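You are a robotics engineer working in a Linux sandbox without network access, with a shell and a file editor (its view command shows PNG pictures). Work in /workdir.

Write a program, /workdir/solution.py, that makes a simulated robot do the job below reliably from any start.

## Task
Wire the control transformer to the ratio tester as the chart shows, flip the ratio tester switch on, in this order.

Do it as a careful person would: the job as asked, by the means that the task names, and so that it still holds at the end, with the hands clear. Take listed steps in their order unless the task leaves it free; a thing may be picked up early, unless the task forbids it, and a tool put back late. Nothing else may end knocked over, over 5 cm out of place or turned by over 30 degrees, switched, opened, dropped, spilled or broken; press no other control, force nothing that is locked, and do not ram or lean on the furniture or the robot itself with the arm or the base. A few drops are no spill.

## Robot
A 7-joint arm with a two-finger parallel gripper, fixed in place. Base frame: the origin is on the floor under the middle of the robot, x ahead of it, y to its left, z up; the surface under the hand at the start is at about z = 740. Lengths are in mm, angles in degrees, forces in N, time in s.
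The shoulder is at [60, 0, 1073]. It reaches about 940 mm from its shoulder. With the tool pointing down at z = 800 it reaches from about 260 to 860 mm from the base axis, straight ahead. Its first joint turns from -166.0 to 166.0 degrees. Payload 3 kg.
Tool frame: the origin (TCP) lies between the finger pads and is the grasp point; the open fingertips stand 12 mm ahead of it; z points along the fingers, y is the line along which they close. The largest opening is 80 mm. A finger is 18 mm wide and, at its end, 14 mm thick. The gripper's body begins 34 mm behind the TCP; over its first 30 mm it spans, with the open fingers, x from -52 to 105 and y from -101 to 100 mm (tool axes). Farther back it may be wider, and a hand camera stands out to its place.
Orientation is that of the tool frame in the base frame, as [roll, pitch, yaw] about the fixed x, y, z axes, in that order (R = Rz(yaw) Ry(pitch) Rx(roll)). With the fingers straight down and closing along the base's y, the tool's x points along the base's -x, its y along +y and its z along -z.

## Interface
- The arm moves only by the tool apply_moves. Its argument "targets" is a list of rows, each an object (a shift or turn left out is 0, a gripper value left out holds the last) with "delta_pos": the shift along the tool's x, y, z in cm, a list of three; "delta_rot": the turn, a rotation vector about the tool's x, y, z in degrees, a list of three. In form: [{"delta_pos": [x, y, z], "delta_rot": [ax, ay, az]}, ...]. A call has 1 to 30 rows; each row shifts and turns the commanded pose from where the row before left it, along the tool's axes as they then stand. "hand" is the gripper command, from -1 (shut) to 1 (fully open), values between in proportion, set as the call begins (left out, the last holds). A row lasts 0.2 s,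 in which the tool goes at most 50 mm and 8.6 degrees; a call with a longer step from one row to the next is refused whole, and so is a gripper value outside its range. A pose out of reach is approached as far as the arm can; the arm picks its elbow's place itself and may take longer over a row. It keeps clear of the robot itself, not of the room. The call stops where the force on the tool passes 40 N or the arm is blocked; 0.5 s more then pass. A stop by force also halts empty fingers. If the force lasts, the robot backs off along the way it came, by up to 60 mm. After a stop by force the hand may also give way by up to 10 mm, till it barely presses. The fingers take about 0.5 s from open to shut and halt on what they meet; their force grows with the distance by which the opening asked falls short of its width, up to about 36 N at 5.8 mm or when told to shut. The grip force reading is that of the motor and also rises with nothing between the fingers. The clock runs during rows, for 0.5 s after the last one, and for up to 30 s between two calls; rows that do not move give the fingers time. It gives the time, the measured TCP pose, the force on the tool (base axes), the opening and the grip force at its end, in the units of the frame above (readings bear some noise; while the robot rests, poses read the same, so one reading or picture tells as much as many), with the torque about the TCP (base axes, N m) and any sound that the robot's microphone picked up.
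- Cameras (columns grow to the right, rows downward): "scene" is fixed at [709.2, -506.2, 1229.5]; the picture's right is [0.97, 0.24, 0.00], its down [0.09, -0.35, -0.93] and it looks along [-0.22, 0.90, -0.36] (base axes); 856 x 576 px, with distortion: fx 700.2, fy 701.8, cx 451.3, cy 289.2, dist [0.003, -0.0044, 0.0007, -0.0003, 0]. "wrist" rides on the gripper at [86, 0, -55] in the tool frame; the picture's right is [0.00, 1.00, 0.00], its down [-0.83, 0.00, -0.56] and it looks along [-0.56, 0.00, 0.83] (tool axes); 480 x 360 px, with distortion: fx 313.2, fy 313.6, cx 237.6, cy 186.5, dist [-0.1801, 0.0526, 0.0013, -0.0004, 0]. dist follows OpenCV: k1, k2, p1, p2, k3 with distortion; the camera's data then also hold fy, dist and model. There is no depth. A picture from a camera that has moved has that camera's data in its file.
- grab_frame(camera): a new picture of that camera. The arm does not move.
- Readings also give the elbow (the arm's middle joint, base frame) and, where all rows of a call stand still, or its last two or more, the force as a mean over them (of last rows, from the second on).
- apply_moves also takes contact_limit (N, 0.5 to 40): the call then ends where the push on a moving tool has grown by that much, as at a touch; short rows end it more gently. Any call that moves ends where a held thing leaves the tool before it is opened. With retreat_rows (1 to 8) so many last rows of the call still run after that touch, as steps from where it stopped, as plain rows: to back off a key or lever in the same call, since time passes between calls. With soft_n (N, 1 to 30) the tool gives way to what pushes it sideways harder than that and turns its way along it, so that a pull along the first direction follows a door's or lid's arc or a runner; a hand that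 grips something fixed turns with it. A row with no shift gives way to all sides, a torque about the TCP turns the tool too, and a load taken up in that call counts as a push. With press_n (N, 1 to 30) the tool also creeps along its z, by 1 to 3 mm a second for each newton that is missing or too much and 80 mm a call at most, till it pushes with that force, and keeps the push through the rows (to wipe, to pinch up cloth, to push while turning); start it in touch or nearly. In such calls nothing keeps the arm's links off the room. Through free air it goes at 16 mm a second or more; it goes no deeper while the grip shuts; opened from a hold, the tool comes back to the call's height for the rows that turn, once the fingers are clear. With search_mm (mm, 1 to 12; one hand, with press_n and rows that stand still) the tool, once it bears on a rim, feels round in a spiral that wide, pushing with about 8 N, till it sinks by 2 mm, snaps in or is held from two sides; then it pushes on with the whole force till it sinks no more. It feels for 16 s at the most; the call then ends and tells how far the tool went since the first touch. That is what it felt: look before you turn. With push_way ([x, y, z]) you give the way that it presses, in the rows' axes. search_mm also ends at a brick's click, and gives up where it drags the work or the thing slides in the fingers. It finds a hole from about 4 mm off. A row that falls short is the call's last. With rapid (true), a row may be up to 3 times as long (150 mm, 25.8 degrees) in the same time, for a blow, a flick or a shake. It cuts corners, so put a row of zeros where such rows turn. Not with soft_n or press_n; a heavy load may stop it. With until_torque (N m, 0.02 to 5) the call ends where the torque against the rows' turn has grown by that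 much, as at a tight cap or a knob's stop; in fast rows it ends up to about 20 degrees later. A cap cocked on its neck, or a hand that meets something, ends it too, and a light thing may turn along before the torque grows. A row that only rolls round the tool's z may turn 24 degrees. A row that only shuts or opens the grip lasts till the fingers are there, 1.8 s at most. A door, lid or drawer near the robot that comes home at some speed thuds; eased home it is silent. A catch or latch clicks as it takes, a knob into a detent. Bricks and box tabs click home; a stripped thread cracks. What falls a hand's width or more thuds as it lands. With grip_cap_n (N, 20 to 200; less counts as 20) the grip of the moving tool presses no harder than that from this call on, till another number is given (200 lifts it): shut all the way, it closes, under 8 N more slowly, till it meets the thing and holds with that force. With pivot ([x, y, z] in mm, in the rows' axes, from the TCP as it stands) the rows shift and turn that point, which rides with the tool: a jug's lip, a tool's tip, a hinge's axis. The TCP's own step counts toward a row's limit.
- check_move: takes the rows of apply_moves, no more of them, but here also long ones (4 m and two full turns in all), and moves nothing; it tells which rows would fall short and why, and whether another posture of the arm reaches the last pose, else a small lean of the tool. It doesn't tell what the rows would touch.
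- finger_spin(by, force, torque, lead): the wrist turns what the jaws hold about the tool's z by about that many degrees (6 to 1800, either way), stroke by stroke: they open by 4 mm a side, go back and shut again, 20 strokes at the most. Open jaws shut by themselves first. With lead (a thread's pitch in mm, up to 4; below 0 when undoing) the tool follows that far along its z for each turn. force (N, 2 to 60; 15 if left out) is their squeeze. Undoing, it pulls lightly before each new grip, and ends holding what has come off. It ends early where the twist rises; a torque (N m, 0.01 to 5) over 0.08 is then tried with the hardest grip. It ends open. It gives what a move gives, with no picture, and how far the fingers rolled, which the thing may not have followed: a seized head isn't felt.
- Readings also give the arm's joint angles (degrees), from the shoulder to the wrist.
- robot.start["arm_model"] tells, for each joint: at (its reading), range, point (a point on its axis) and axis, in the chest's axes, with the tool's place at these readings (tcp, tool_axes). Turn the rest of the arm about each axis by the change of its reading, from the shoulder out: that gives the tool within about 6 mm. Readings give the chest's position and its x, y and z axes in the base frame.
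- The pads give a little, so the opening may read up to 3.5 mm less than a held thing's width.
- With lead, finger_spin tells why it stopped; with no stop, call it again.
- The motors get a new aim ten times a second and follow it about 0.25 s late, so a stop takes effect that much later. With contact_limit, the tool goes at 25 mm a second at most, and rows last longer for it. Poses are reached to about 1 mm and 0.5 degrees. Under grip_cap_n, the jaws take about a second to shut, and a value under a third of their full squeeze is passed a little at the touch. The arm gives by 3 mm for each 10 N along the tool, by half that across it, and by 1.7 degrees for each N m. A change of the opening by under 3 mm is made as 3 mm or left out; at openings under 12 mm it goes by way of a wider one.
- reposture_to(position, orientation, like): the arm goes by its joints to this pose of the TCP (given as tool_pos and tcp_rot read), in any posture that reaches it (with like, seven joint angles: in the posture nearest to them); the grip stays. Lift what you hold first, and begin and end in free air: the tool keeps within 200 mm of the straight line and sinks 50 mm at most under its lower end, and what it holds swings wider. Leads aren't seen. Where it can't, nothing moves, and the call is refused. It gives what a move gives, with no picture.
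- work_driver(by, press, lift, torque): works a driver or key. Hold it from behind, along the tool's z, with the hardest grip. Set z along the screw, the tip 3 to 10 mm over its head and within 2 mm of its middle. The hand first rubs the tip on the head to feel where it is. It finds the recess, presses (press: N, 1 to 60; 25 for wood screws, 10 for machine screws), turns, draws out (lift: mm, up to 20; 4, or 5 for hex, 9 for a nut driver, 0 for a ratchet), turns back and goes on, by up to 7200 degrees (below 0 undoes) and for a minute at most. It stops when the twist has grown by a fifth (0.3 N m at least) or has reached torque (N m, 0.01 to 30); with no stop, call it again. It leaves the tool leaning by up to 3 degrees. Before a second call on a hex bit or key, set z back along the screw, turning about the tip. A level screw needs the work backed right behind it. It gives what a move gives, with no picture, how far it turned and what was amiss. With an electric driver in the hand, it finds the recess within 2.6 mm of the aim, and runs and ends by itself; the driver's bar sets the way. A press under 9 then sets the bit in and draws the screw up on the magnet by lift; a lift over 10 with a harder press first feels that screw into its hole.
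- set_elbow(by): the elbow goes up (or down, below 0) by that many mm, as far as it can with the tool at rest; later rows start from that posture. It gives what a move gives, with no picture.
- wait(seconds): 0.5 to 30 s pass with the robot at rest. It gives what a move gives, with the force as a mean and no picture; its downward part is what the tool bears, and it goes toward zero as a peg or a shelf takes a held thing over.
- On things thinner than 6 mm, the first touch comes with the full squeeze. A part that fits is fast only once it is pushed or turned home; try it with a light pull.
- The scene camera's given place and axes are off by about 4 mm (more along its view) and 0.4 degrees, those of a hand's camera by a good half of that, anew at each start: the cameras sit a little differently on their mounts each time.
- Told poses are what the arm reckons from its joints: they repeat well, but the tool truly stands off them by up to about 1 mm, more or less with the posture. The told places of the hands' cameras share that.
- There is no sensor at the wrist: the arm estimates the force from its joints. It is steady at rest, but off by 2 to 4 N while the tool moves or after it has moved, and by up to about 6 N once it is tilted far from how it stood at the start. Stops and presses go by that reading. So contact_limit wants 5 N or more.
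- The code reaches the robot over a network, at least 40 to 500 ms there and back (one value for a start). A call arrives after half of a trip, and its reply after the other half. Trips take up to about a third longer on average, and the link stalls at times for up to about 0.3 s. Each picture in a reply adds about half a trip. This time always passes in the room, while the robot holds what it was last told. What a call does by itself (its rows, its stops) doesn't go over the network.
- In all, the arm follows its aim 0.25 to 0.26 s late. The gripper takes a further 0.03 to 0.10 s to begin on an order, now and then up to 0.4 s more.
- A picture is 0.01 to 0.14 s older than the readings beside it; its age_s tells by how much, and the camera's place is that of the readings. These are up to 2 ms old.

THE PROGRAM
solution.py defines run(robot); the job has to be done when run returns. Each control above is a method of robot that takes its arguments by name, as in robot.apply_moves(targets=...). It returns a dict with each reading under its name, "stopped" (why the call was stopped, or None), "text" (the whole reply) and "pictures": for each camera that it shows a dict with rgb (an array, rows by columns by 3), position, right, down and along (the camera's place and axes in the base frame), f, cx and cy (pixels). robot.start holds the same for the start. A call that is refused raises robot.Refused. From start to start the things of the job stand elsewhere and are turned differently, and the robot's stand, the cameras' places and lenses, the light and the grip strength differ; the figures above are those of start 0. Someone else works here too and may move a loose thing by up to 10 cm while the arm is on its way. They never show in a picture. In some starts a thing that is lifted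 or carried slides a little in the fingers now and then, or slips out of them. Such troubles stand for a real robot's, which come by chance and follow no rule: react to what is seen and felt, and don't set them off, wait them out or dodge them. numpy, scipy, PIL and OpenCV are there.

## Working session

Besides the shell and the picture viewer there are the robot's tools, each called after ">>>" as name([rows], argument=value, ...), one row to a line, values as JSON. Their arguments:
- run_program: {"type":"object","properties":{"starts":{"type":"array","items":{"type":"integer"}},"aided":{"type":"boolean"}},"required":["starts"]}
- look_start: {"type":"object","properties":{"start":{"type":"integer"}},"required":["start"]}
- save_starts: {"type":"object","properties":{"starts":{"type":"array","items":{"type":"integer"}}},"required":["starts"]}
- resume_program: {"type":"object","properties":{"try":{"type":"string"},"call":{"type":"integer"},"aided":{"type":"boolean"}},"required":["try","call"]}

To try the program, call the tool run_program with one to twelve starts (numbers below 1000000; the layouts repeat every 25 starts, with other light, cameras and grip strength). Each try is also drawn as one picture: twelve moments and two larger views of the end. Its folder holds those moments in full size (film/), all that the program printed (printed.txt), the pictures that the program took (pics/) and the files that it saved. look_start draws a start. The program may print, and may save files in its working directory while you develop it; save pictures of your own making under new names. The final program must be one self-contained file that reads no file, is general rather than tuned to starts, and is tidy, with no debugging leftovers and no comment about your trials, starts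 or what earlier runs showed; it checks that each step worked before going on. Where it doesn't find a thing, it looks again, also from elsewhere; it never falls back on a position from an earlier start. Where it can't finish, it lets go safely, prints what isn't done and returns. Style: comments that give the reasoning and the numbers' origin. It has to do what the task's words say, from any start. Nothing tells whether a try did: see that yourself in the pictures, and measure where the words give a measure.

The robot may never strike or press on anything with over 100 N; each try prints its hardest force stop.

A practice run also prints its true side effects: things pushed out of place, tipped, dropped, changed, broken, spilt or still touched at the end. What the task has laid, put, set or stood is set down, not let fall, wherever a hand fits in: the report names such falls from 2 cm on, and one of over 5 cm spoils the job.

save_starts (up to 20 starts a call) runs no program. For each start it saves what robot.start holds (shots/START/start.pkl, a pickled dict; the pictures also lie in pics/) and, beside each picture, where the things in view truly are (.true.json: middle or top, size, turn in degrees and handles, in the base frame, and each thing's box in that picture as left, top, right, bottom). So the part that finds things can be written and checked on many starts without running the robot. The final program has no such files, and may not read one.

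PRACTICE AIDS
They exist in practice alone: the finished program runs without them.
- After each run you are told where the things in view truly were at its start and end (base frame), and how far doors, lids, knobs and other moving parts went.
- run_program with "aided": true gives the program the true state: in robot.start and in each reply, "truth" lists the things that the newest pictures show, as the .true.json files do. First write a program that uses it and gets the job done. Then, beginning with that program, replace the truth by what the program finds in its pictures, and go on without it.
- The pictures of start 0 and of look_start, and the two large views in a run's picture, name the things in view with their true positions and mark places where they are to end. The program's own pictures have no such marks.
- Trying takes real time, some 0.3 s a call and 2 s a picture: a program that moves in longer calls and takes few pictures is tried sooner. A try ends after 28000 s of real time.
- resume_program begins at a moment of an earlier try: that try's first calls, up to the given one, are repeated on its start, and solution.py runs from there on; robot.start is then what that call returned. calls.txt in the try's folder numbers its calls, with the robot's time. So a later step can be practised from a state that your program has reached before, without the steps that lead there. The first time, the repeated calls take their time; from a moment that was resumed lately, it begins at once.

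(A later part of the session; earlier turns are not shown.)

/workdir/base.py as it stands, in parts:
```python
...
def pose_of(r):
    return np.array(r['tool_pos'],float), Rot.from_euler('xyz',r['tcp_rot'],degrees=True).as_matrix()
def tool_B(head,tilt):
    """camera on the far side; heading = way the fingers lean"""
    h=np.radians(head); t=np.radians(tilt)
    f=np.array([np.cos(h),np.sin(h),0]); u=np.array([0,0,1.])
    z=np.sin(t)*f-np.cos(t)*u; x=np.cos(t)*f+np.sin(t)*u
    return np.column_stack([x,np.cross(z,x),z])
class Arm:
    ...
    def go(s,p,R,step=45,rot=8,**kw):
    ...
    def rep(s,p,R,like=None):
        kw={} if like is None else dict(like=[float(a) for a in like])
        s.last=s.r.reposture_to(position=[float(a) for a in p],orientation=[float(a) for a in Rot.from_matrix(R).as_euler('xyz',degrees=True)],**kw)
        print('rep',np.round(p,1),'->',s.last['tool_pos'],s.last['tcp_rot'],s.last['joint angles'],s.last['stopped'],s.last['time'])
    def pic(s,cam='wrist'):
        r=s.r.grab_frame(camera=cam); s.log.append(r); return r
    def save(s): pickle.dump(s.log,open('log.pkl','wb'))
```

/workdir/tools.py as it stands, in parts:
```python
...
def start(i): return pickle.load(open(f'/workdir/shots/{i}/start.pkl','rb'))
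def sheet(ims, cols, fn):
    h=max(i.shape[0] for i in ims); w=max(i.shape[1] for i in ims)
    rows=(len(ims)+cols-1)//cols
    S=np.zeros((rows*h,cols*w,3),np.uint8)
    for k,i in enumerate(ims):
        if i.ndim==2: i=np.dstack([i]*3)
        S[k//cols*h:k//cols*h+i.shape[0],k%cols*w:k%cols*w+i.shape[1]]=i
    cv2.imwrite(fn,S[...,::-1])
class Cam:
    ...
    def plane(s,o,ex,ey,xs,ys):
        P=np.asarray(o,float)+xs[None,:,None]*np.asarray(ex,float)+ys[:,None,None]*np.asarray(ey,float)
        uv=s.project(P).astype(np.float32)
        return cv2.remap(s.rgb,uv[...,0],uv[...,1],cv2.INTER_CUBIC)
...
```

View /workdir/v/a.png

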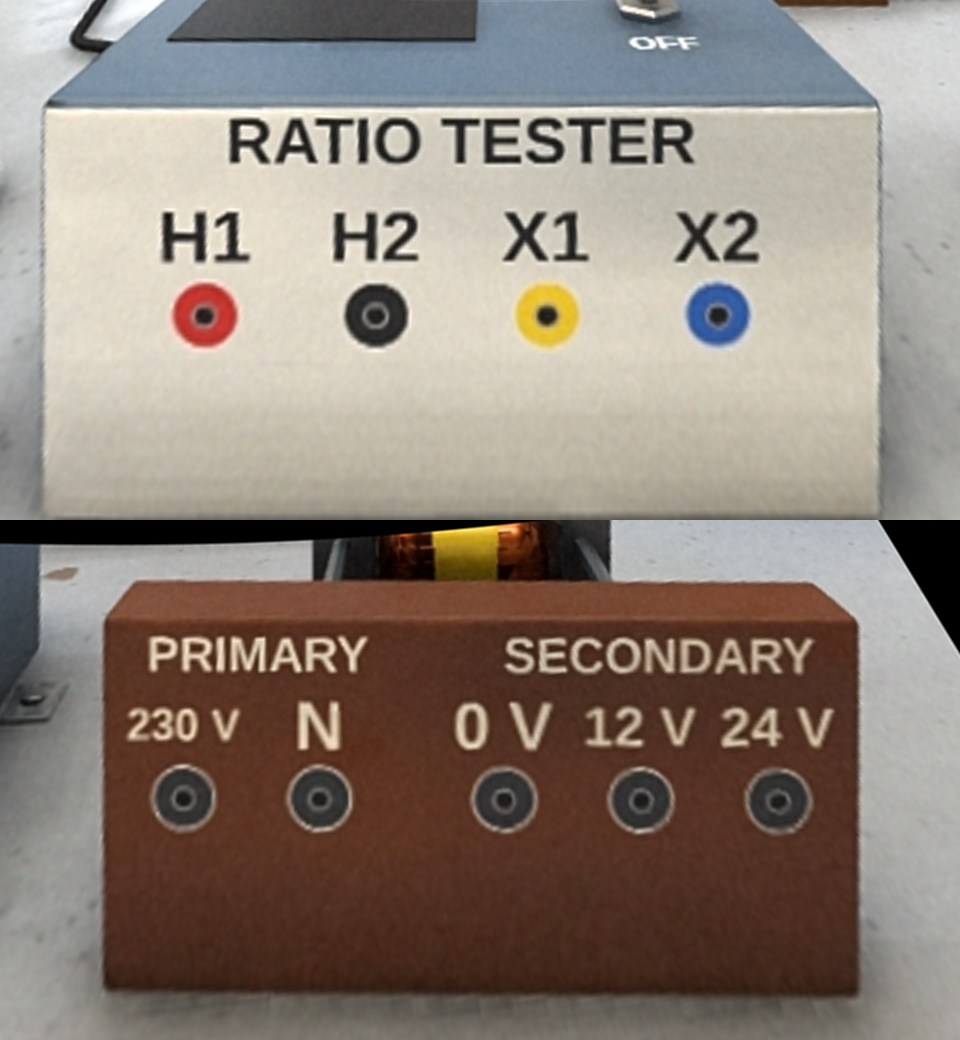

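```bash
cd /workdir; cat > kin.py <<'E'
import numpy as np
from scipy.spatial.transform import Rotation as Rot
def rotm(a,t):
    K=np.array([[0,-a[2],a[1]],[a[2],0,-a[0]],[-a[1],a[0],0]])
    return np.eye(3)+np.sin(t)*K+(1-np.cos(t))*K@K
def rotvec(R):
    v=np.array([R[2,1]-R[1,2],R[0,2]-R[2,0],R[1,0]-R[0,1]])/2
    s=np.linalg.norm(v); c=(np.trace(R)-1)/2
    return v*np.arctan2(s,c)/s if s>1e-9 else v
class Kin:
    def __init__(s,st):
        m=st['arm_model']; C=np.array(st['chest axes']).T; c=np.array(st['chest position'])
        s.q0=np.array(m['at']); s.lo,s.hi=np.array(m['range']).T
        s.pt=np.array(m['point'])@C.T+c; ax=np.array(m['axis'])@C.T; s.ax=ax/np.linalg.norm(ax,axis=1)[:,None]
        s.p=C@m['tcp']+c; s.R=C@np.array(m['tool_axes']).T
    def fk(s,q):
        R=np.eye(3); t=np.zeros(3); A=np.empty((7,3)); P=np.empty((7,3))
        for i in range(7):
            A[i]=R@s.ax[i]; P[i]=R@s.pt[i]+t
            R=R@rotm(s.ax[i],np.radians(q[i]-s.q0[i])); t=P[i]-R@s.pt[i]
        return R@s.p+t,R@s.R,A,P
    def ik(s,p,R,q,margin=4,it=60):
        q=np.array(q,float); lo=s.lo+margin; hi=s.hi-margin; q=np.clip(q,lo,hi)
        for k in range(it):
            pp,RR,A,P=s.fk(q)
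            e=np.r_[p-pp,300*rotvec(R@RR.T)]
            n=np.linalg.norm(e)
            if n<0.3: return q
            if n>100: e*=100/n
            J=np.vstack([np.cross(A,pp-P).T,300*A.T])
            free=np.ones(7,bool)
            for _ in range(3):
                Jf=J*free; dq=np.degrees(Jf.T@np.linalg.solve(Jf@Jf.T+100*np.eye(6),e))
                bad=((q<=lo)&(dq<0))|((q>=hi)&(dq>0))
                if not bad.any(): break
                free&=~bad
            q=np.clip(q+dq,lo,hi)
        return None
E
cat > t1.py <<'E'
from tools import *; from kin import *; from base import tool_B
K=Kin(start(0))
print(K.fk([47.6,-60.4,-28.3,167.4,-56.4,48.3,-122.9])[0])
for i in (1,2,4,6,7,10,16,21,23):
    T=json.load(open(f'shots/{i}/pics/000_scene.true.json'))['things']
    sw=[t for t in T if 'switch' in t['name']][0]; tr=[t for t in T if 'transf' in t['name']][0]
    h=np.arctan2(sw['axis'][1],sw['axis'][0])-np.pi/2; f=np.array([np.cos(h),np.sin(h),0]); l=np.array([-f[1],f[0],0])
    o=np.array(sw['pivot'])-50*f+55*l; g=np.radians(tr['yaw']+90); ff=np.array([np.cos(g),np.sin(g),0]); ll=np.array([-ff[1],ff[0],0])
    c=np.array(tr['centre'])-75*ff
    print(i,'face',round((c-o)@f),round((c-o)@l),'yaw',round(np.degrees(g-h)),'left end',round((c+95*ll-o)@f),round((c+95*ll-o)@l))
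rng=np.random.default_rng(0)
for tilt in (20,35):
  print('tilt',tilt)
  for r in (350,400,450,500,600,700,800,850,900):
    row=''
    for dh in range(-120,121,10):
        p=np.array([60+r,0,754.]); R=tool_B(dh,tilt); best=None
        for k in range(10):
            q=K.ik(p,R,[rng.uniform(-40,40),rng.uniform(20,60),rng.uniform(-40,40),100,rng.uniform(-100,100),40,rng.uniform(-200,-60)],it=40)
            if q is not None and q[6]<0 and q[1]>-10 and K.fk(q)[3][3][2]>1000:
                if best is None or abs(q[2])<abs(best[2]): best=q
        row+=' ---' if best is None else f'{best[2]:4.0f}'
    print(f'{r:4d}',row)
  print('    ',''.join(f'{d:4d}' for d in range(-120,121,10)))
E
time python3 t1.py
```

```text
[ 400.34770226  100.16204213 1099.55669896]
1 face -88 -241 yaw -19 left end -57 -151
2 face -7 -243 yaw 2 left end -10 -148
4 face -54 -228 yaw -6 left end -44 -134
6 face -44 -228 yaw -22 left end -8 -140
7 face -76 -201 yaw -29 left end -30 -118
10 face -69 -248 yaw 9 left end -83 -155
16 face -108 -194 yaw -21 left end -74 -106
21 face -14 -222 yaw -11 left end 4 -128
23 face 15 -246 yaw 1 left end 13 -151
tilt 20
 350   -5  -4   6  -6   7 -11   0 -14  -5   0  -3   2  17  27  32  42   1   0   6 -16  -0   1   3 --- ---
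 400   -1   8  -4  -4  -3   5 -12   0   3  -0   2   9  -9  -9  -1   8  12   5  -8  -2  -4  11 --- --- ---
 450   -5   0 -21  -1  -8 -11  -7  -6   3   1   6   0   4  -6   2   4  13  -4  19  -0 --- --- --- --- ---
 500   11  -9  -1   9   0   7   2  -8   1  -2   1   5  -0   9   4  -6   2 -12   0 --- --- --- --- --- ---
 600   -0 -10  -0  -4  11  -0   3   2   5  -0   4   2   0   7  13  -7  29  41  63 --- --- --- --- --- ---
 700    2   1  -2   2  -2  -1  -1   3  -9   3   6   4   0   1  11  22  35  54 --- --- --- --- --- --- ---
 800  --- --- --- ---  -1   2  -5   1   4  -1   0   1  -2   1   9  27  54 --- --- --- --- --- --- --- ---
 850  --- --- --- --- --- --- --- --- --- ---  -4   9  -1   2   6 --- --- --- --- --- --- --- --- --- ---
 900  --- --- --- --- --- --- --- --- --- --- --- --- --- --- --- --- --- --- --- --- --- --- --- --- ---
     -120-110-100 -90 -80 -70 -60 -50 -40 -30 -20 -10   0  10  20  30  40  50  60  70  80  90 100 110 120
tilt 35
 350    5  -4  -7   7   4   2  -4   3   0   1  12  35  56  56  54  27  49  46  15  10  14 --- --- --- -48
 400    0   1  -3   2 -15   0  -3  -4  -6  -5  10  19  47  53  52  50  48  15  37  12  27 --- --- --- ---
 450    1 -13 -20   7   2  -5  -4   4  -5  -5   3   7  35  46  17  47 ---  23  12  19 --- --- --- --- ---
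 500   -1   1  -9  -5   5  -1  -5  -7  -5 -22   0  19  25  37  42  38  14   6  34 --- --- --- --- --- ---
 600  -13 -11  -0   6 -17  -7  -3  10  -1  -3 -18   0  -1   3  22  -3  28  15 --- --- --- --- --- --- ---
 700   -1  -2   3   0   1   0 -12   1  -7   2   5   0   0  -0 -14  30  43 --- --- --- --- --- --- --- ---
 800  --- --- --- ---   2   1  -2  -0  -3   4   1  -2   3   9  22  37  68 --- --- --- --- --- --- --- ---
 850  --- --- --- --- --- --- ---  13   1   0 -13  -1  -0   4  24  52 --- --- --- --- --- --- --- --- ---
 900  --- --- --- --- --- --- --- --- --- --- --- --- --- --- --- --- --- --- --- --- --- --- --- --- ---
     -120-110-100 -90 -80 -70 -60 -50 -40 -30 -20 -10   0  10  20  30  40  50  60  70  80  90 100 110 120
real	0m21.568s
user	0m21.289s
sys	0m0.127s
```

```bash
cd /workdir; cat > t2.py <<'E'
from tools import *; from base import *
ims=[]
for i in range(25):
    s=start(i); p,R=pose_of(s); w=s['pictures']['wrist']; c=Cam(w)
    print(i,np.round(R.T@(c.c-p),1),np.round(R.T@c.R[2],4),np.round(R.T@c.R[0],4),w['cx'],w['cy'],w['dist'][:2])
    if i<12:
        im=cv2.resize(w['rgb'][250:350,50:150],None,fx=3,fy=3,interpolation=cv2.INTER_CUBIC); im[::30,:]=im[::30,:]//2+100; im[:,::30]=im[:,::30]//2+100; ims.append(im)
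sheet(ims,6,'v/a.png')
E
python3 t2.py
```

```text
0 [ 84.7  -0.1 -56. ] [-0.5629  0.0009  0.8265] [-1.0e-04  1.0e+00 -1.2e-03] 237.6 186.5 [-0.1801  0.0526]
1 [ 85.8   0.1 -55.2] [-0.5623 -0.0009  0.827 ] [4.0e-04 1.0e+00 1.3e-03] 237.6 186.5 [-0.1801  0.0526]
2 [ 84.8   0.  -55.7] [-5.611e-01  2.000e-04  8.278e-01] [-7.e-04  1.e+00 -8.e-04] 237.6 186.5 [-0.1801  0.0526]
3 [ 85.   -0.3 -56.1] [-5.613e-01 -1.000e-04  8.276e-01] [9.e-04 1.e+00 7.e-04] 237.6 186.5 [-0.1801  0.0526]
4 [ 84.9  -0.1 -55.9] [-0.5641  0.0012  0.8257] [ 1.5e-03  1.0e+00 -5.0e-04] 237.6 186.5 [-0.1801  0.0526]
5 [ 85.1  -0.1 -55.8] [-5.631e-01 -6.000e-04  8.264e-01] [-1.3e-03  1.0e+00 -1.0e-04] 237.6 186.5 [-0.1801  0.0526]
6 [ 84.7  -0.4 -55.6] [-5.608e-01 -2.000e-04  8.280e-01] [8.e-04 1.e+00 7.e-04] 237.6 186.5 [-0.1801  0.0526]
7 [ 84.9   0.2 -55.7] [-5.628e-01 -5.000e-04  8.266e-01] [6.e-04 1.e+00 1.e-03] 237.6 186.5 [-0.1801  0.0526]
8 [ 85.    0.1 -55.8] [-0.5614 -0.      0.8275] [-2.e-04  1.e+00 -1.e-04] 237.6 186.5 [-0.1801  0.0526]
9 [ 84.7  -0.2 -55.4] [-0.5639  0.0013  0.8258] [ 1.7e-03  1.0e+00 -3.0e-04] 237.6 186.5 [-0.1801  0.0526]
10 [ 84.8   0.2 -55.8] [-5.630e-01 -8.000e-04  8.264e-01] [-1.2e-03  1.0e+00  1.0e-04] 237.6 186.5 [-0.1801  0.0526]
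11 [ 85.   -0.  -55.4] [-5.615e-01  5.000e-04  8.275e-01] [ 7.e-04  1.e+00 -1.e-04] 237.6 186.5 [-0.1801  0.0526]
12 [ 84.6  -0.6 -55.9] [-0.562   0.002   0.8272] [ 0.0015  1.     -0.0014] 237.6 186.5 [-0.1801  0.0526]
13 [ 85.   -0.3 -55.8] [-0.5619  0.0013  0.8272] [-8.0e-04  1.0e+00 -2.1e-03] 237.6 186.5 [-0.1801  0.0526]
14 [ 84.8  -0.1 -55.7] [-0.5614  0.0013  0.8276] [ 1.e-03  1.e+00 -9.e-04] 237.6 186.5 [-0.1801  0.0526]
15 [ 84.   -0.2 -54.3] [-5.631e-01  2.000e-04  8.264e-01] [-4.e-04  1.e+00 -4.e-04] 237.6 186.5 [-0.1801  0.0526]
16 [ 84.8  -0.1 -55.9] [-5.611e-01  4.000e-04  8.277e-01] [-0.0012  1.     -0.0014] 237.6 186.5 [-0.1801  0.0526]
17 [ 84.9  -0.  -55.8] [-0.5634  0.0018  0.8262] [-2.0e-04  1.0e+00 -2.4e-03] 237.6 186.5 [-0.1801  0.0526]
18 [ 84.8  -0.2 -55.8] [-0.5632  0.0015  0.8263] [ 0.001   1.     -0.0011] 237.6 186.5 [-0.1801  0.0526]
19 [ 84.7   0.1 -55.7] [-5.626e-01 -4.000e-04  8.268e-01] [-8.e-04  1.e+00 -1.e-04] 237.6 186.5 [-0.1801  0.0526]
20 [ 84.7   0.  -55.6] [-5.609e-01 -4.000e-04  8.279e-01] [-9.e-04  1.e+00 -1.e-04] 237.6 186.5 [-0.1801  0.0526]
21 [ 84.9  -0.2 -55.9] [-5.628e-01 -3.000e-04  8.266e-01] [7.e-04 1.e+00 8.e-04] 237.6 186.5 [-0.1801  0.0526]
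22 [ 84.9  -0.1 -56.3] [-5.617e-01  6.000e-04  8.273e-01] [ 1.e-03  1.e+00 -1.e-04] 237.6 186.5 [-0.1801  0.0526]
23 [ 84.7  -0.1 -55.8] [-5.617e-01  6.000e-04  8.274e-01] [1.2e-03 1.0e+00 1.0e-04] 237.6 186.5 [-0.1801  0.0526]
24 [ 84.9  -0.3 -56. ] [-0.5616  0.0021  0.8274] [ 2.6e-03  1.0e+00 -8.0e-04] 237.6 186.5 [-0.1801  0.0526]
```

View /workdir/v/a.png

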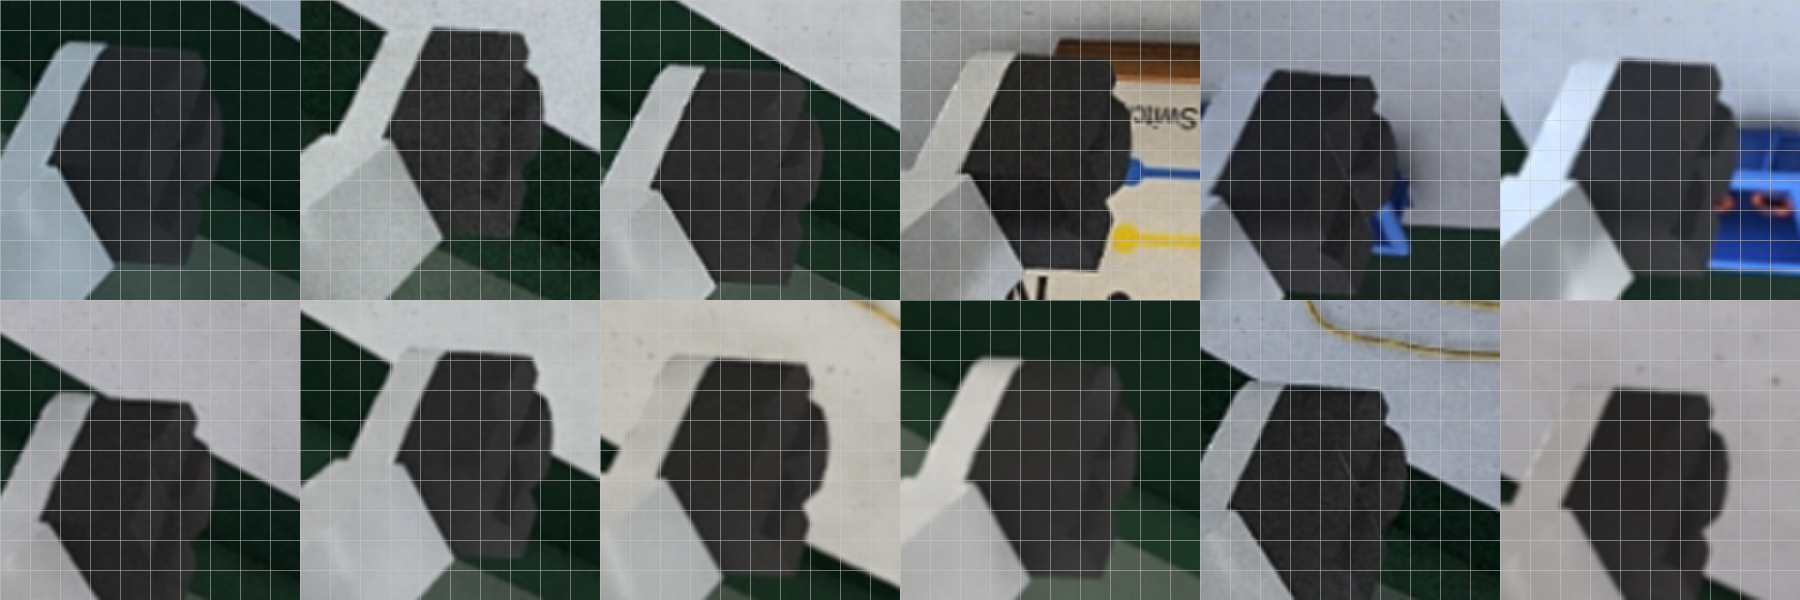

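```bash
cd /workdir; cat base.py kin.py > solution.py; cat >> solution.py <<'E'
def run(robot):
    A=Arm(robot); P=np.array; K=Kin(robot.start)
    sc=robot.start['pictures']['scene']
    d=sc['along'].copy()
    p=sc['position']+430*d+P([0,0,-30.])
    y=-d; x=sc['right']; z=np.cross(x,y)
    if z[2]>0: y=-y; z=-z
    R=np.column_stack([x,y,z])
    q=K.ik(p,R,[70,0,0,120,0,60,-40]); print(q)
    A.rep(p,R,like=q); A.pic('scene')
    A.go(p,R,hand=-0.67); A.pic('scene')
    R=tool_B(4,30); f=P([np.cos(np.radians(4)),np.sin(np.radians(4)),0])
    c=P([517,-190,746.5])
    p=c+P([0,0,150]); q=K.ik(p,R,[-20,20,0,130,0,10,-190]); print(q)
    A.rep(p,R,like=q); A.go(p,R,hand=-0.2); A.pic()
    A.go(c+P([0,0,60]),R); A.pic()
    A.go(c+P([0,0,25]),R); A.pic()
    r=A.go(c+P([0,0,0]),R,contact_limit=6,step=5); print(r['text']); A.pic(); A.pic('scene')
    p,_=pose_of(r)
    A.go(p+P([0,0,2]),R); A.pic()
    A.save()
E
```

```text
(no output)
```

>>> run_program(starts=[3], aided=true)

```text
start 3: the program ran to its end; ended at 15 s after 16 calls; force stops 0; side effects: none; picture: runs/004_start3/film.png
truly, at the start (base frame, mm): red test lead middle [383.0, -224.0, 742.0]; red plug middle [517.0, -190.0, 746.0], turned -86.0 degrees; red plug middle [520.0, -240.0, 746.0], turned -86.0 degrees; black test lead middle [558.0, 402.0, 744.0]; black plug middle [677.0, 467.0, 746.0], turned -74.0 degrees; black plug middle [697.0, 420.0, 746.0], turned -73.0 degrees; yellow test lead middle [502.0, -294.0, 742.0]; yellow plug middle [643.0, -310.0, 746.0], turned -118.0 degrees; yellow plug middle [619.0, -354.0, 746.0], turned -118.0 degrees; blue test lead middle [452.0, 372.0, 742.0]; blue plug middle [586.0, 404.0, 746.0], turned -87.0 degrees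; blue plug middle [589.0, 354.0, 746.0], turned -85.0 degrees; ratio tester switch middle [630.0, 170.0, 862.0], turned to -25.0 degrees (shut -25.0, open 25.0)
truly, at the end (base frame, mm): red test lead middle [383.0, -224.0, 742.0]; red plug middle [517.0, -190.0, 746.0], turned -86.0 degrees; red plug middle [520.0, -240.0, 746.0], turned -86.0 degrees; black test lead middle [558.0, 402.0, 744.0]; black plug middle [677.0, 467.0, 746.0], turned -74.0 degrees; black plug middle [697.0, 420.0, 746.0], turned -73.0 degrees; yellow test lead middle [502.0, -294.0, 742.0]; yellow plug middle [643.0, -310.0, 746.0], turned -118.0 degrees; blue test lead middle [452.0, 372.0, 742.0]; blue plug middle [586.0, 404.0, 746.0], turned -87.0 degrees; blue plug middle [589.0, 354.0, 746.0], turned -85.0 degrees; ratio tester switch middle [630.0, 170.0, 862.0], turned to -25.0 degrees (shut -25.0, open 25.0); control transformer middle [652.0, -51.0, 802.0], turned -97.0 degrees
truly, parts that move: ratio tester switch turns from -25 (shut) to 25 (open) degrees: -25 at the start, -25 to -25 on the way, -25 at the end
[7.06641163e+01 1.07647453e+00 1.19841709e-01 1.23748560e+02
 2.32851059e+01 4.78443983e+01 1.43153694e+01]
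rep [ 212.   549.6 1048.1] -> [211.3, 549.9, 1048.3] [160.4, -0.2, -138.0] [60.8, 1.2, 10.1, 123.5, 23.1, 48.1, 14.4] None 2.0
go [ 212.   549.6 1048.1] -> [212.2, 549.2, 1048.2] [160.4, 0.1, -138.4] [60.7, 1.0, 10.1, 123.9, 23.1, 47.6, 14.6] None [1.3, 1.2, 0.1] 2.9 []
[ -95.51689468   19.24154911   64.33410637  153.24184152  -15.48908361
   -5.74428179 -204.41935099]
rep [ 517.  -190.   896.5] -> [517.3, -189.6, 896.6] [180.0, -29.8, 4.0] [-95.3, 19.5, 62.2, 152.4, -25.6, -5.3, -196.0] None 8.9
go [ 517.  -190.   896.5] -> [516.6, -190.1, 896.4] [180.0, -29.8, 3.9] [-95.6, 19.6, 62.4, 152.5, -25.7, -5.2, -196.1] None [1.9, 1.2, 1.5] 10.2 []
go [ 517.  -190.   806.5] -> [517.7, -190.6, 806.8] [179.9, -30.7, 4.1] [-59.4, 29.6, 25.3, 148.6, -24.4, -20.5, -198.8] None [1.8, 1.6, 1.7] 11.3 []
go [ 517.  -190.   771.5] -> [516.5, -189.7, 770.9] [-180.0, -29.9, 4.0] [-50.9, 34.9, 16.7, 145.9, -26.0, -24.3, -196.9] None [1.0, -0.1, 1.9] 12.3 []
go [ 517.  -190.   746.5] -> [517.1, -189.8, 755.1] [-179.9, -29.8, 4.0] [-46.8, 37.5, 12.4, 144.1, -28.3, -26.3, -194.2] stopped in row 5: the force on the tool changed by as much as was asked; the commanded pose now lies on the row's line, as far along as the tool got [0.9, -0.6, 1.4] 14.1 []
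time: 14.1
tool_pos: [517.1, -189.8, 755.1]
tcp_rot: [-179.9, -29.8, 4.0]
ft_force: [0.9, -0.6, 1.4]
ft_torque: [-0.03, 0.38, 0.32]
width: 32.0
finger_force: 0.0
joint angles: [-46.8, 37.5, 12.4, 144.1, -28.3, -26.3, -194.2]
elbow: [247.9, -175.1, 1274.9]
joints allow a turn about the tool's z of: [360.0, -40.0]
chest position: [0.1, 0.0, 1073.0]
chest axes: [[1.0, 0.0, -0.0001], [0.0, 1.0, 0.0001], [0.0001, -0.0001, 1.0]]
stopped in row 5: the force on the tool changed by as much as was asked; the commanded pose now lies on the row's line, as far along as the tool got
go [ 517.1 -189.8  757.1] -> [517.3, -190.0, 757.5] [-180.0, -29.9, 4.0] [-47.1, 37.2, 12.5, 144.3, -28.5, -26.2, -194.1] None [1.0, -0.2, 0.7] 15.2 []
```

```bash
cd /workdir; cat > t3.py <<'E'
from tools import *; from base import *
L=pickle.load(open('runs/004_start3/log.pkl','rb'))
S=[Cam(r['pictures']['scene']) for r in L if 'scene' in r['pictures']]
W=[Cam(r['pictures']['wrist']) for r in L if 'wrist' in r['pictures']]
p=np.array([212.2, 549.2, 1048.2]); R=Rot.from_euler('xyz',[160.4,.1,-138.4],degrees=True).as_matrix()
xs=np.arange(-100,130,1/3); zs=np.arange(-200,30,1/3)
a=S[1].plane(p,R[:,0],R[:,2],xs,zs); a[::30]=a[::30]//2+60; a[:,::30]=a[:,::30]//2+60; a[600]=255;a[:,300]=255
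b=cv2.resize(S[2].rgb[200:430,520:856],None,fx=3,fy=3)
sheet([a,b],2,'v/a.png')
sheet([cv2.resize(w.rgb,None,fx=1.5,fy=1.5,interpolation=cv2.INTER_CUBIC) for w in W[:4]],2,'v/b.png')
E
python3 t3.py
```

```text
(no output)
```

View /workdir/v/a.png

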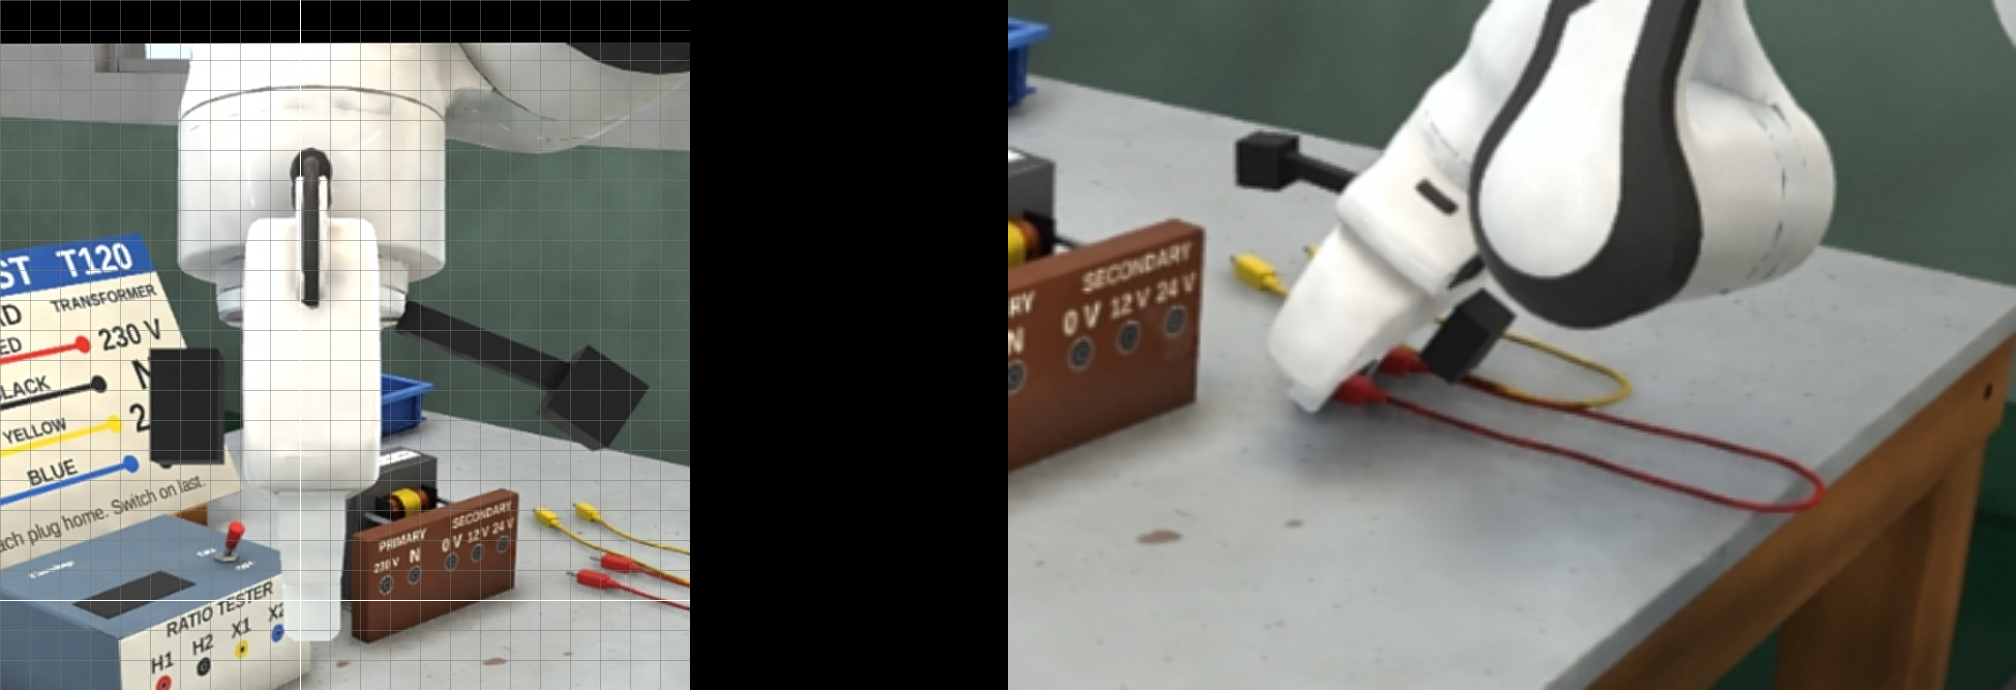

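View /workdir/v/b.png

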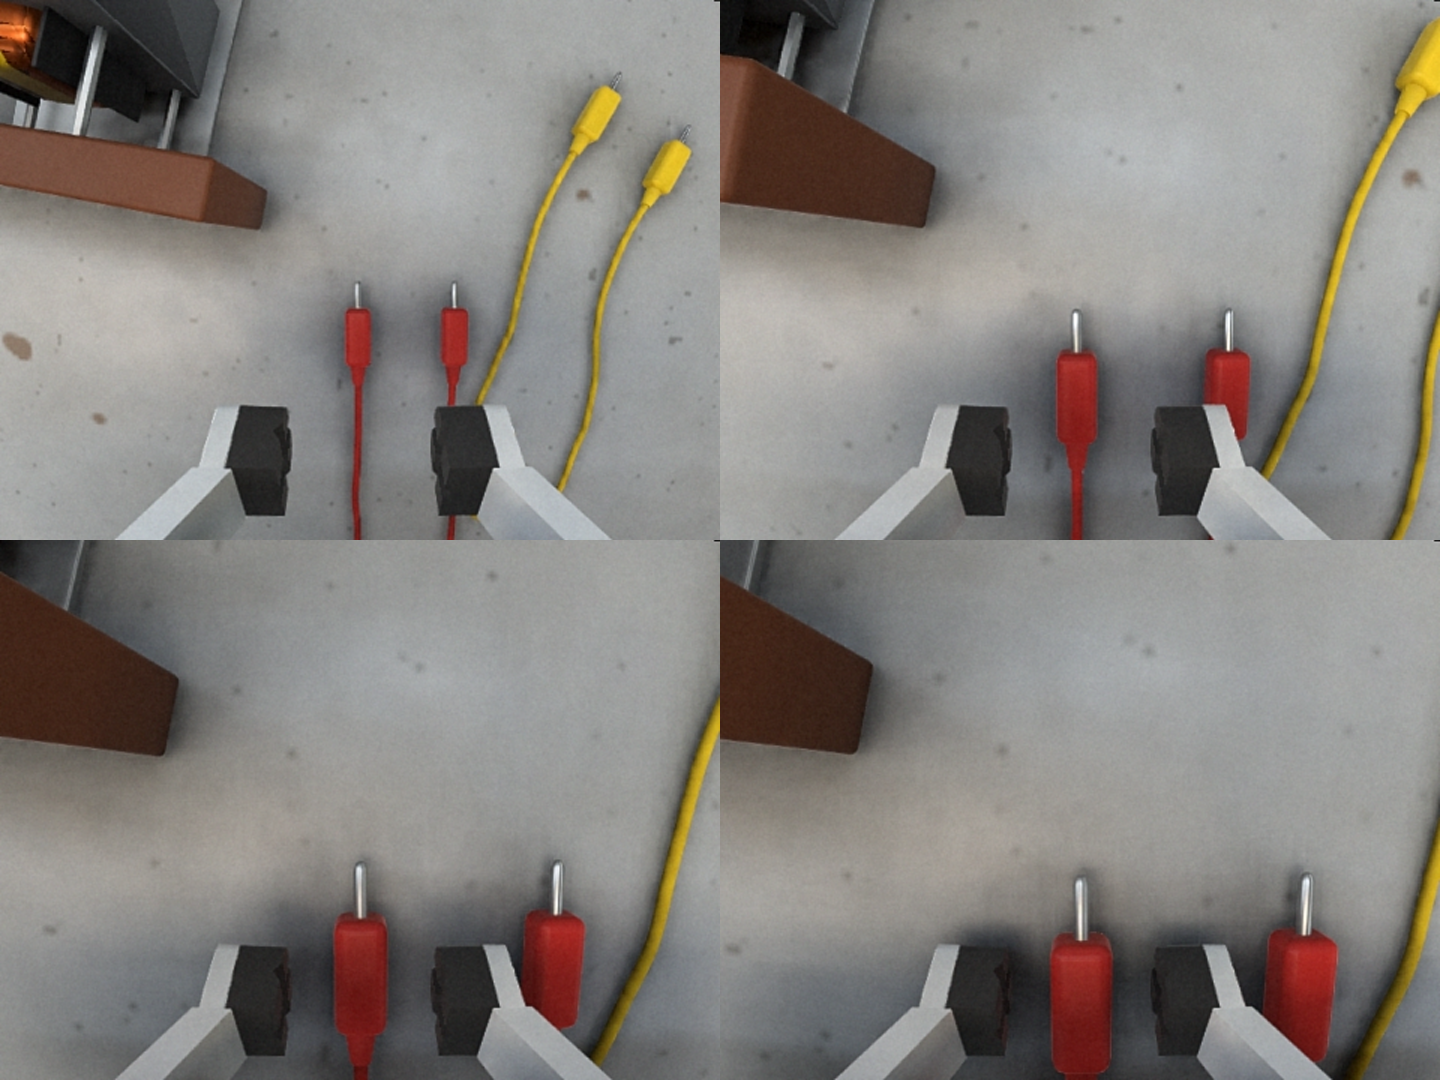

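```bash
cd /workdir; cat base.py kin.py > solution.py; cat >> solution.py <<'E'
def run(robot):
    A=Arm(robot); P=np.array; K=Kin(robot.start)
    def show(tag):
        r=A.last; print(tag,r['tool_pos'],r['tcp_rot'],'F',r['ft_force'],r['ft_torque'],'w',r['width'],r['finger_force'],[k for k in r if 'sound' in k or 'hear' in k], r['text'].split('\n')[-1][:150] if 'chest' not in r['text'].split('\n')[-1] else '')
    def rel(d,n=1,**kw):
        _,R=pose_of(A.last)
        A.last=robot.apply_moves(targets=[dict(delta_pos=list(R.T@P(d,float)/10/n))]*n,**kw); show('rel %s'%(np.round(d,1),))
    def truth():
        r=A.pic(); print([(t['centre'],t['yaw'],t['tilt']) for t in r['truth'] if t['name']=='red plug'])
    R=tool_B(4,25); f=P([np.cos(np.radians(4)),np.sin(np.radians(4)),0])
    c=P([517,-190,755.5])-7*f
    p=c+P([0,0,60]); q=K.ik(p,R,[-46,37,12,144,-28,-26,-194]); print(q)
    A.rep(p+P([0,0,50]),R,like=q); A.go(p,R,hand=-0.3)
    A.go(c+P([0,0,5]),R); A.go(c,R)
    for k in range(3): rel([0,0,0])
    truth()
    rel([0,0,0],4,hand=-1); truth()
    rel([0,0,50],3); truth()
    R=tool_B(0,25)
    A.go(P([470,-100,850.]),R); truth()
    A.go(P([470,285,850.]),R); truth()
    A.go(P([490,285,799.]),R); truth()
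    A.go(P([520,285,799.]),R); truth()
    A.go(P([550,285,799.]),R); A.go(P([550,285,799.]),R); truth()
    for k in range(2): rel([0,0,0])
    for k in range(4): rel([0,0.3,0])
    for k in range(4): rel([0,-0.3,0])
    for k in range(3): rel([0,0,0.3])
    for k in range(3): rel([0,0,-0.3])
    for k in range(14):
        rel([2,0,0])
        if k%4==3: truth()
        if A.last['ft_force'][0]<-25 or A.last['ft_force'][0]>25: break
    truth(); A.pic('scene')
    rel([0,0,0],3,hand=-0.5); truth()
    rel([-20,0,50],3); truth(); A.pic('scene')
    A.save()
E
```

```text
(no output)
```

>>> run_program(starts=[3], aided=true)

```text
start 3: the program ran to its end; ended at 50 s after 63 calls; force stops 0; side effects: none; picture: runs/005_start3/film.png
truly, at the start (base frame, mm): red test lead middle [383.0, -224.0, 742.0]; red plug middle [517.0, -190.0, 746.0], turned -86.0 degrees; red plug middle [520.0, -240.0, 746.0], turned -86.0 degrees; black test lead middle [558.0, 402.0, 744.0]; black plug middle [677.0, 467.0, 746.0], turned -74.0 degrees; black plug middle [697.0, 420.0, 746.0], turned -73.0 degrees; yellow test lead middle [502.0, -294.0, 742.0]; yellow plug middle [643.0, -310.0, 746.0], turned -118.0 degrees; yellow plug middle [619.0, -354.0, 746.0], turned -118.0 degrees; blue test lead middle [452.0, 372.0, 742.0]; blue plug middle [586.0, 404.0, 746.0], turned -87.0 degrees; blue plug middle [589.0, 354.0, 746.0], turned -85.0 degrees; ratio tester switch middle [630.0, 170.0, 862.0], turned to -25.0 degrees (shut -25.0, open 25.0)
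truly, at the end (base frame, mm): red test lead middle [422.0, 182.0, 752.0]; red plug middle [577.0, 285.0, 790.0], turned -90.0 degrees; red plug middle [469.0, -6.0, 746.0], turned -146.0 degrees; black test lead middle [558.0, 402.0, 744.0]; black plug middle [677.0, 467.0, 746.0], turned -74.0 degrees; black plug middle [697.0, 420.0, 746.0], turned -73.0 degrees; yellow test lead middle [502.0, -294.0, 742.0]; yellow plug middle [643.0, -310.0, 746.0], turned -118.0 degrees; yellow plug middle [619.0, -354.0, 746.0], turned -118.0 degrees; blue test lead middle [452.0, 372.0, 742.0]; blue plug middle [586.0, 404.0, 746.0], turned -87.0 degrees; blue plug middle [589.0, 354.0, 746.0], turned -85.0 degrees; control transformer middle [652.0, -51.0, 802.0], turned -97.0 degrees
truly, parts that move: ratio tester switch turns from -25 (shut) to 25 (open) degrees: -25 at the start, -25 to -25 on the way, -25 at the end
0.1] F [1.3, 0.2, 0.1] [0.07, 0.07, 0.16] w 12.2 33.3 [] 
rel [ 0.   0.  -0.3] [549.9, 284.9, 799.4] [179.7, -25.2, 0.1] F [1.3, 0.3, -0.1] [0.06, 0.06, 0.15] w 12.2 32.8 [] 
rel [ 0.   0.  -0.3] [549.9, 284.9, 799.4] [179.7, -25.2, 0.1] F [1.4, 0.2, 0.0] [0.08, 0.07, 0.16] w 12.2 32.6 [] 
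rel [2 0 0] [552.3, 284.6, 798.3] [179.7, -25.2, 0.1] F [0.9, 0.9, 0.2] [-0.02, 0.07, 0.36] w 12.2 32.7 [] 
rel [2 0 0] [553.8, 284.6, 798.2] [179.8, -25.2, 0.1] F [1.8, 1.2, -0.1] [-0.03, 0.15, 0.17] w 12.2 33.0 [] 
rel [2 0 0] [555.7, 285.0, 798.4] [179.7, -25.2, 0.1] F [1.2, 1.2, 0.3] [-0.14, 0.14, 0.02] w 12.2 33.0 [] 
rel [2 0 0] [557.6, 285.1, 798.9] [179.8, -25.2, 0.2] F [-0.8, 1.6, 1.7] [-0.11, 0.11, -0.01] w 12.2 32.8 [] 
[([566.0, 285.0, 790.0], -90.0, 90), ([469.0, -6.0, 746.0], -146.0, 90)]
rel [2 0 0] [558.9, 285.3, 798.8] [179.8, -25.1, 0.2] F [-3.8, 2.0, 1.7] [-0.2, 0.04, 0.02] w 12.2 33.4 [] 
rel [2 0 0] [560.5, 285.2, 799.0] [179.7, -25.1, 0.2] F [-3.3, 2.0, 1.4] [-0.11, 0.02, 0.28] w 12.2 32.8 [] 
rel [2 0 0] [562.4, 285.1, 799.0] [179.7, -25.0, 0.3] F [-4.5, 3.0, 1.7] [-0.21, 0.16, 0.26] w 12.2 32.5 [] 
rel [2 0 0] [562.9, 285.2, 799.0] [179.7, -25.0, 0.2] F [-7.1, 1.5, 1.8] [-0.24, 0.28, 0.13] w 12.2 33.1 [] 
[([571.0, 285.0, 790.0], -90.0, 90), ([469.0, -6.0, 746.0], -146.0, 90)]
rel [2 0 0] [563.9, 285.0, 798.9] [179.7, -24.9, 0.3] F [-10.6, 0.9, 2.3] [-0.21, 0.17, 0.13] w 12.2 33.3 [] 
rel [2 0 0] [564.8, 285.3, 799.2] [179.7, -24.8, 0.2] F [-14.2, 0.1, 3.1] [-0.22, 0.17, 0.16] w 12.2 33.0 [] 
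rel [2 0 0] [567.3, 285.1, 799.3] [179.7, -24.8, 0.2] F [-11.5, 0.1, 2.2] [-0.24, 0.17, 0.17] w 12.2 33.0 [] 
rel [2 0 0] [569.0, 285.2, 799.1] [179.7, -24.8, 0.1] F [-13.8, -0.8, 2.6] [-0.04, 0.06, 0.12] w 12.2 33.0 ['heard'] heard: snap
[([577.0, 285.0, 790.0], -90.0, 90), ([469.0, -6.0, 746.0], -146.0, 90)]
rel [2 0 0] [569.1, 285.2, 799.1] [179.7, -24.8, 0.1] F [-20.0, -1.8, 4.1] [-0.04, 0.01, 0.09] w 12.2 33.3 [] 
rel [2 0 0] [569.1, 285.3, 799.1] [179.7, -24.7, 0.2] F [-23.6, -2.3, 4.5] [-0.03, 0.0, 0.11] w 12.2 32.4 [] 
[([577.0, 285.0, 790.0], -90.0, 90), ([469.0, -6.0, 746.0], -146.0, 90)]
rel [0 0 0] [569.0, 285.3, 799.1] [179.7, -24.7, 0.2] F [0.6, 0.8, 0.5] [-0.02, 0.01, 0.18] w 20.3 0.1 [] 
[([577.0, 285.0, 790.0], -90.0, 90), ([469.0, -6.0, 746.0], -146.0, 90)]
rel [-20   0  50] [557.0, 284.3, 848.6] [-180.0, -25.0, 0.0] F [0.8, -0.3, 0.1] [0.06, 0.11, 0.04] w 20.3 0.1 [] 
[([577.0, 285.0, 790.0], -90.0, 90), ([469.0, -6.0, 746.0], -146.0, 90)]
```

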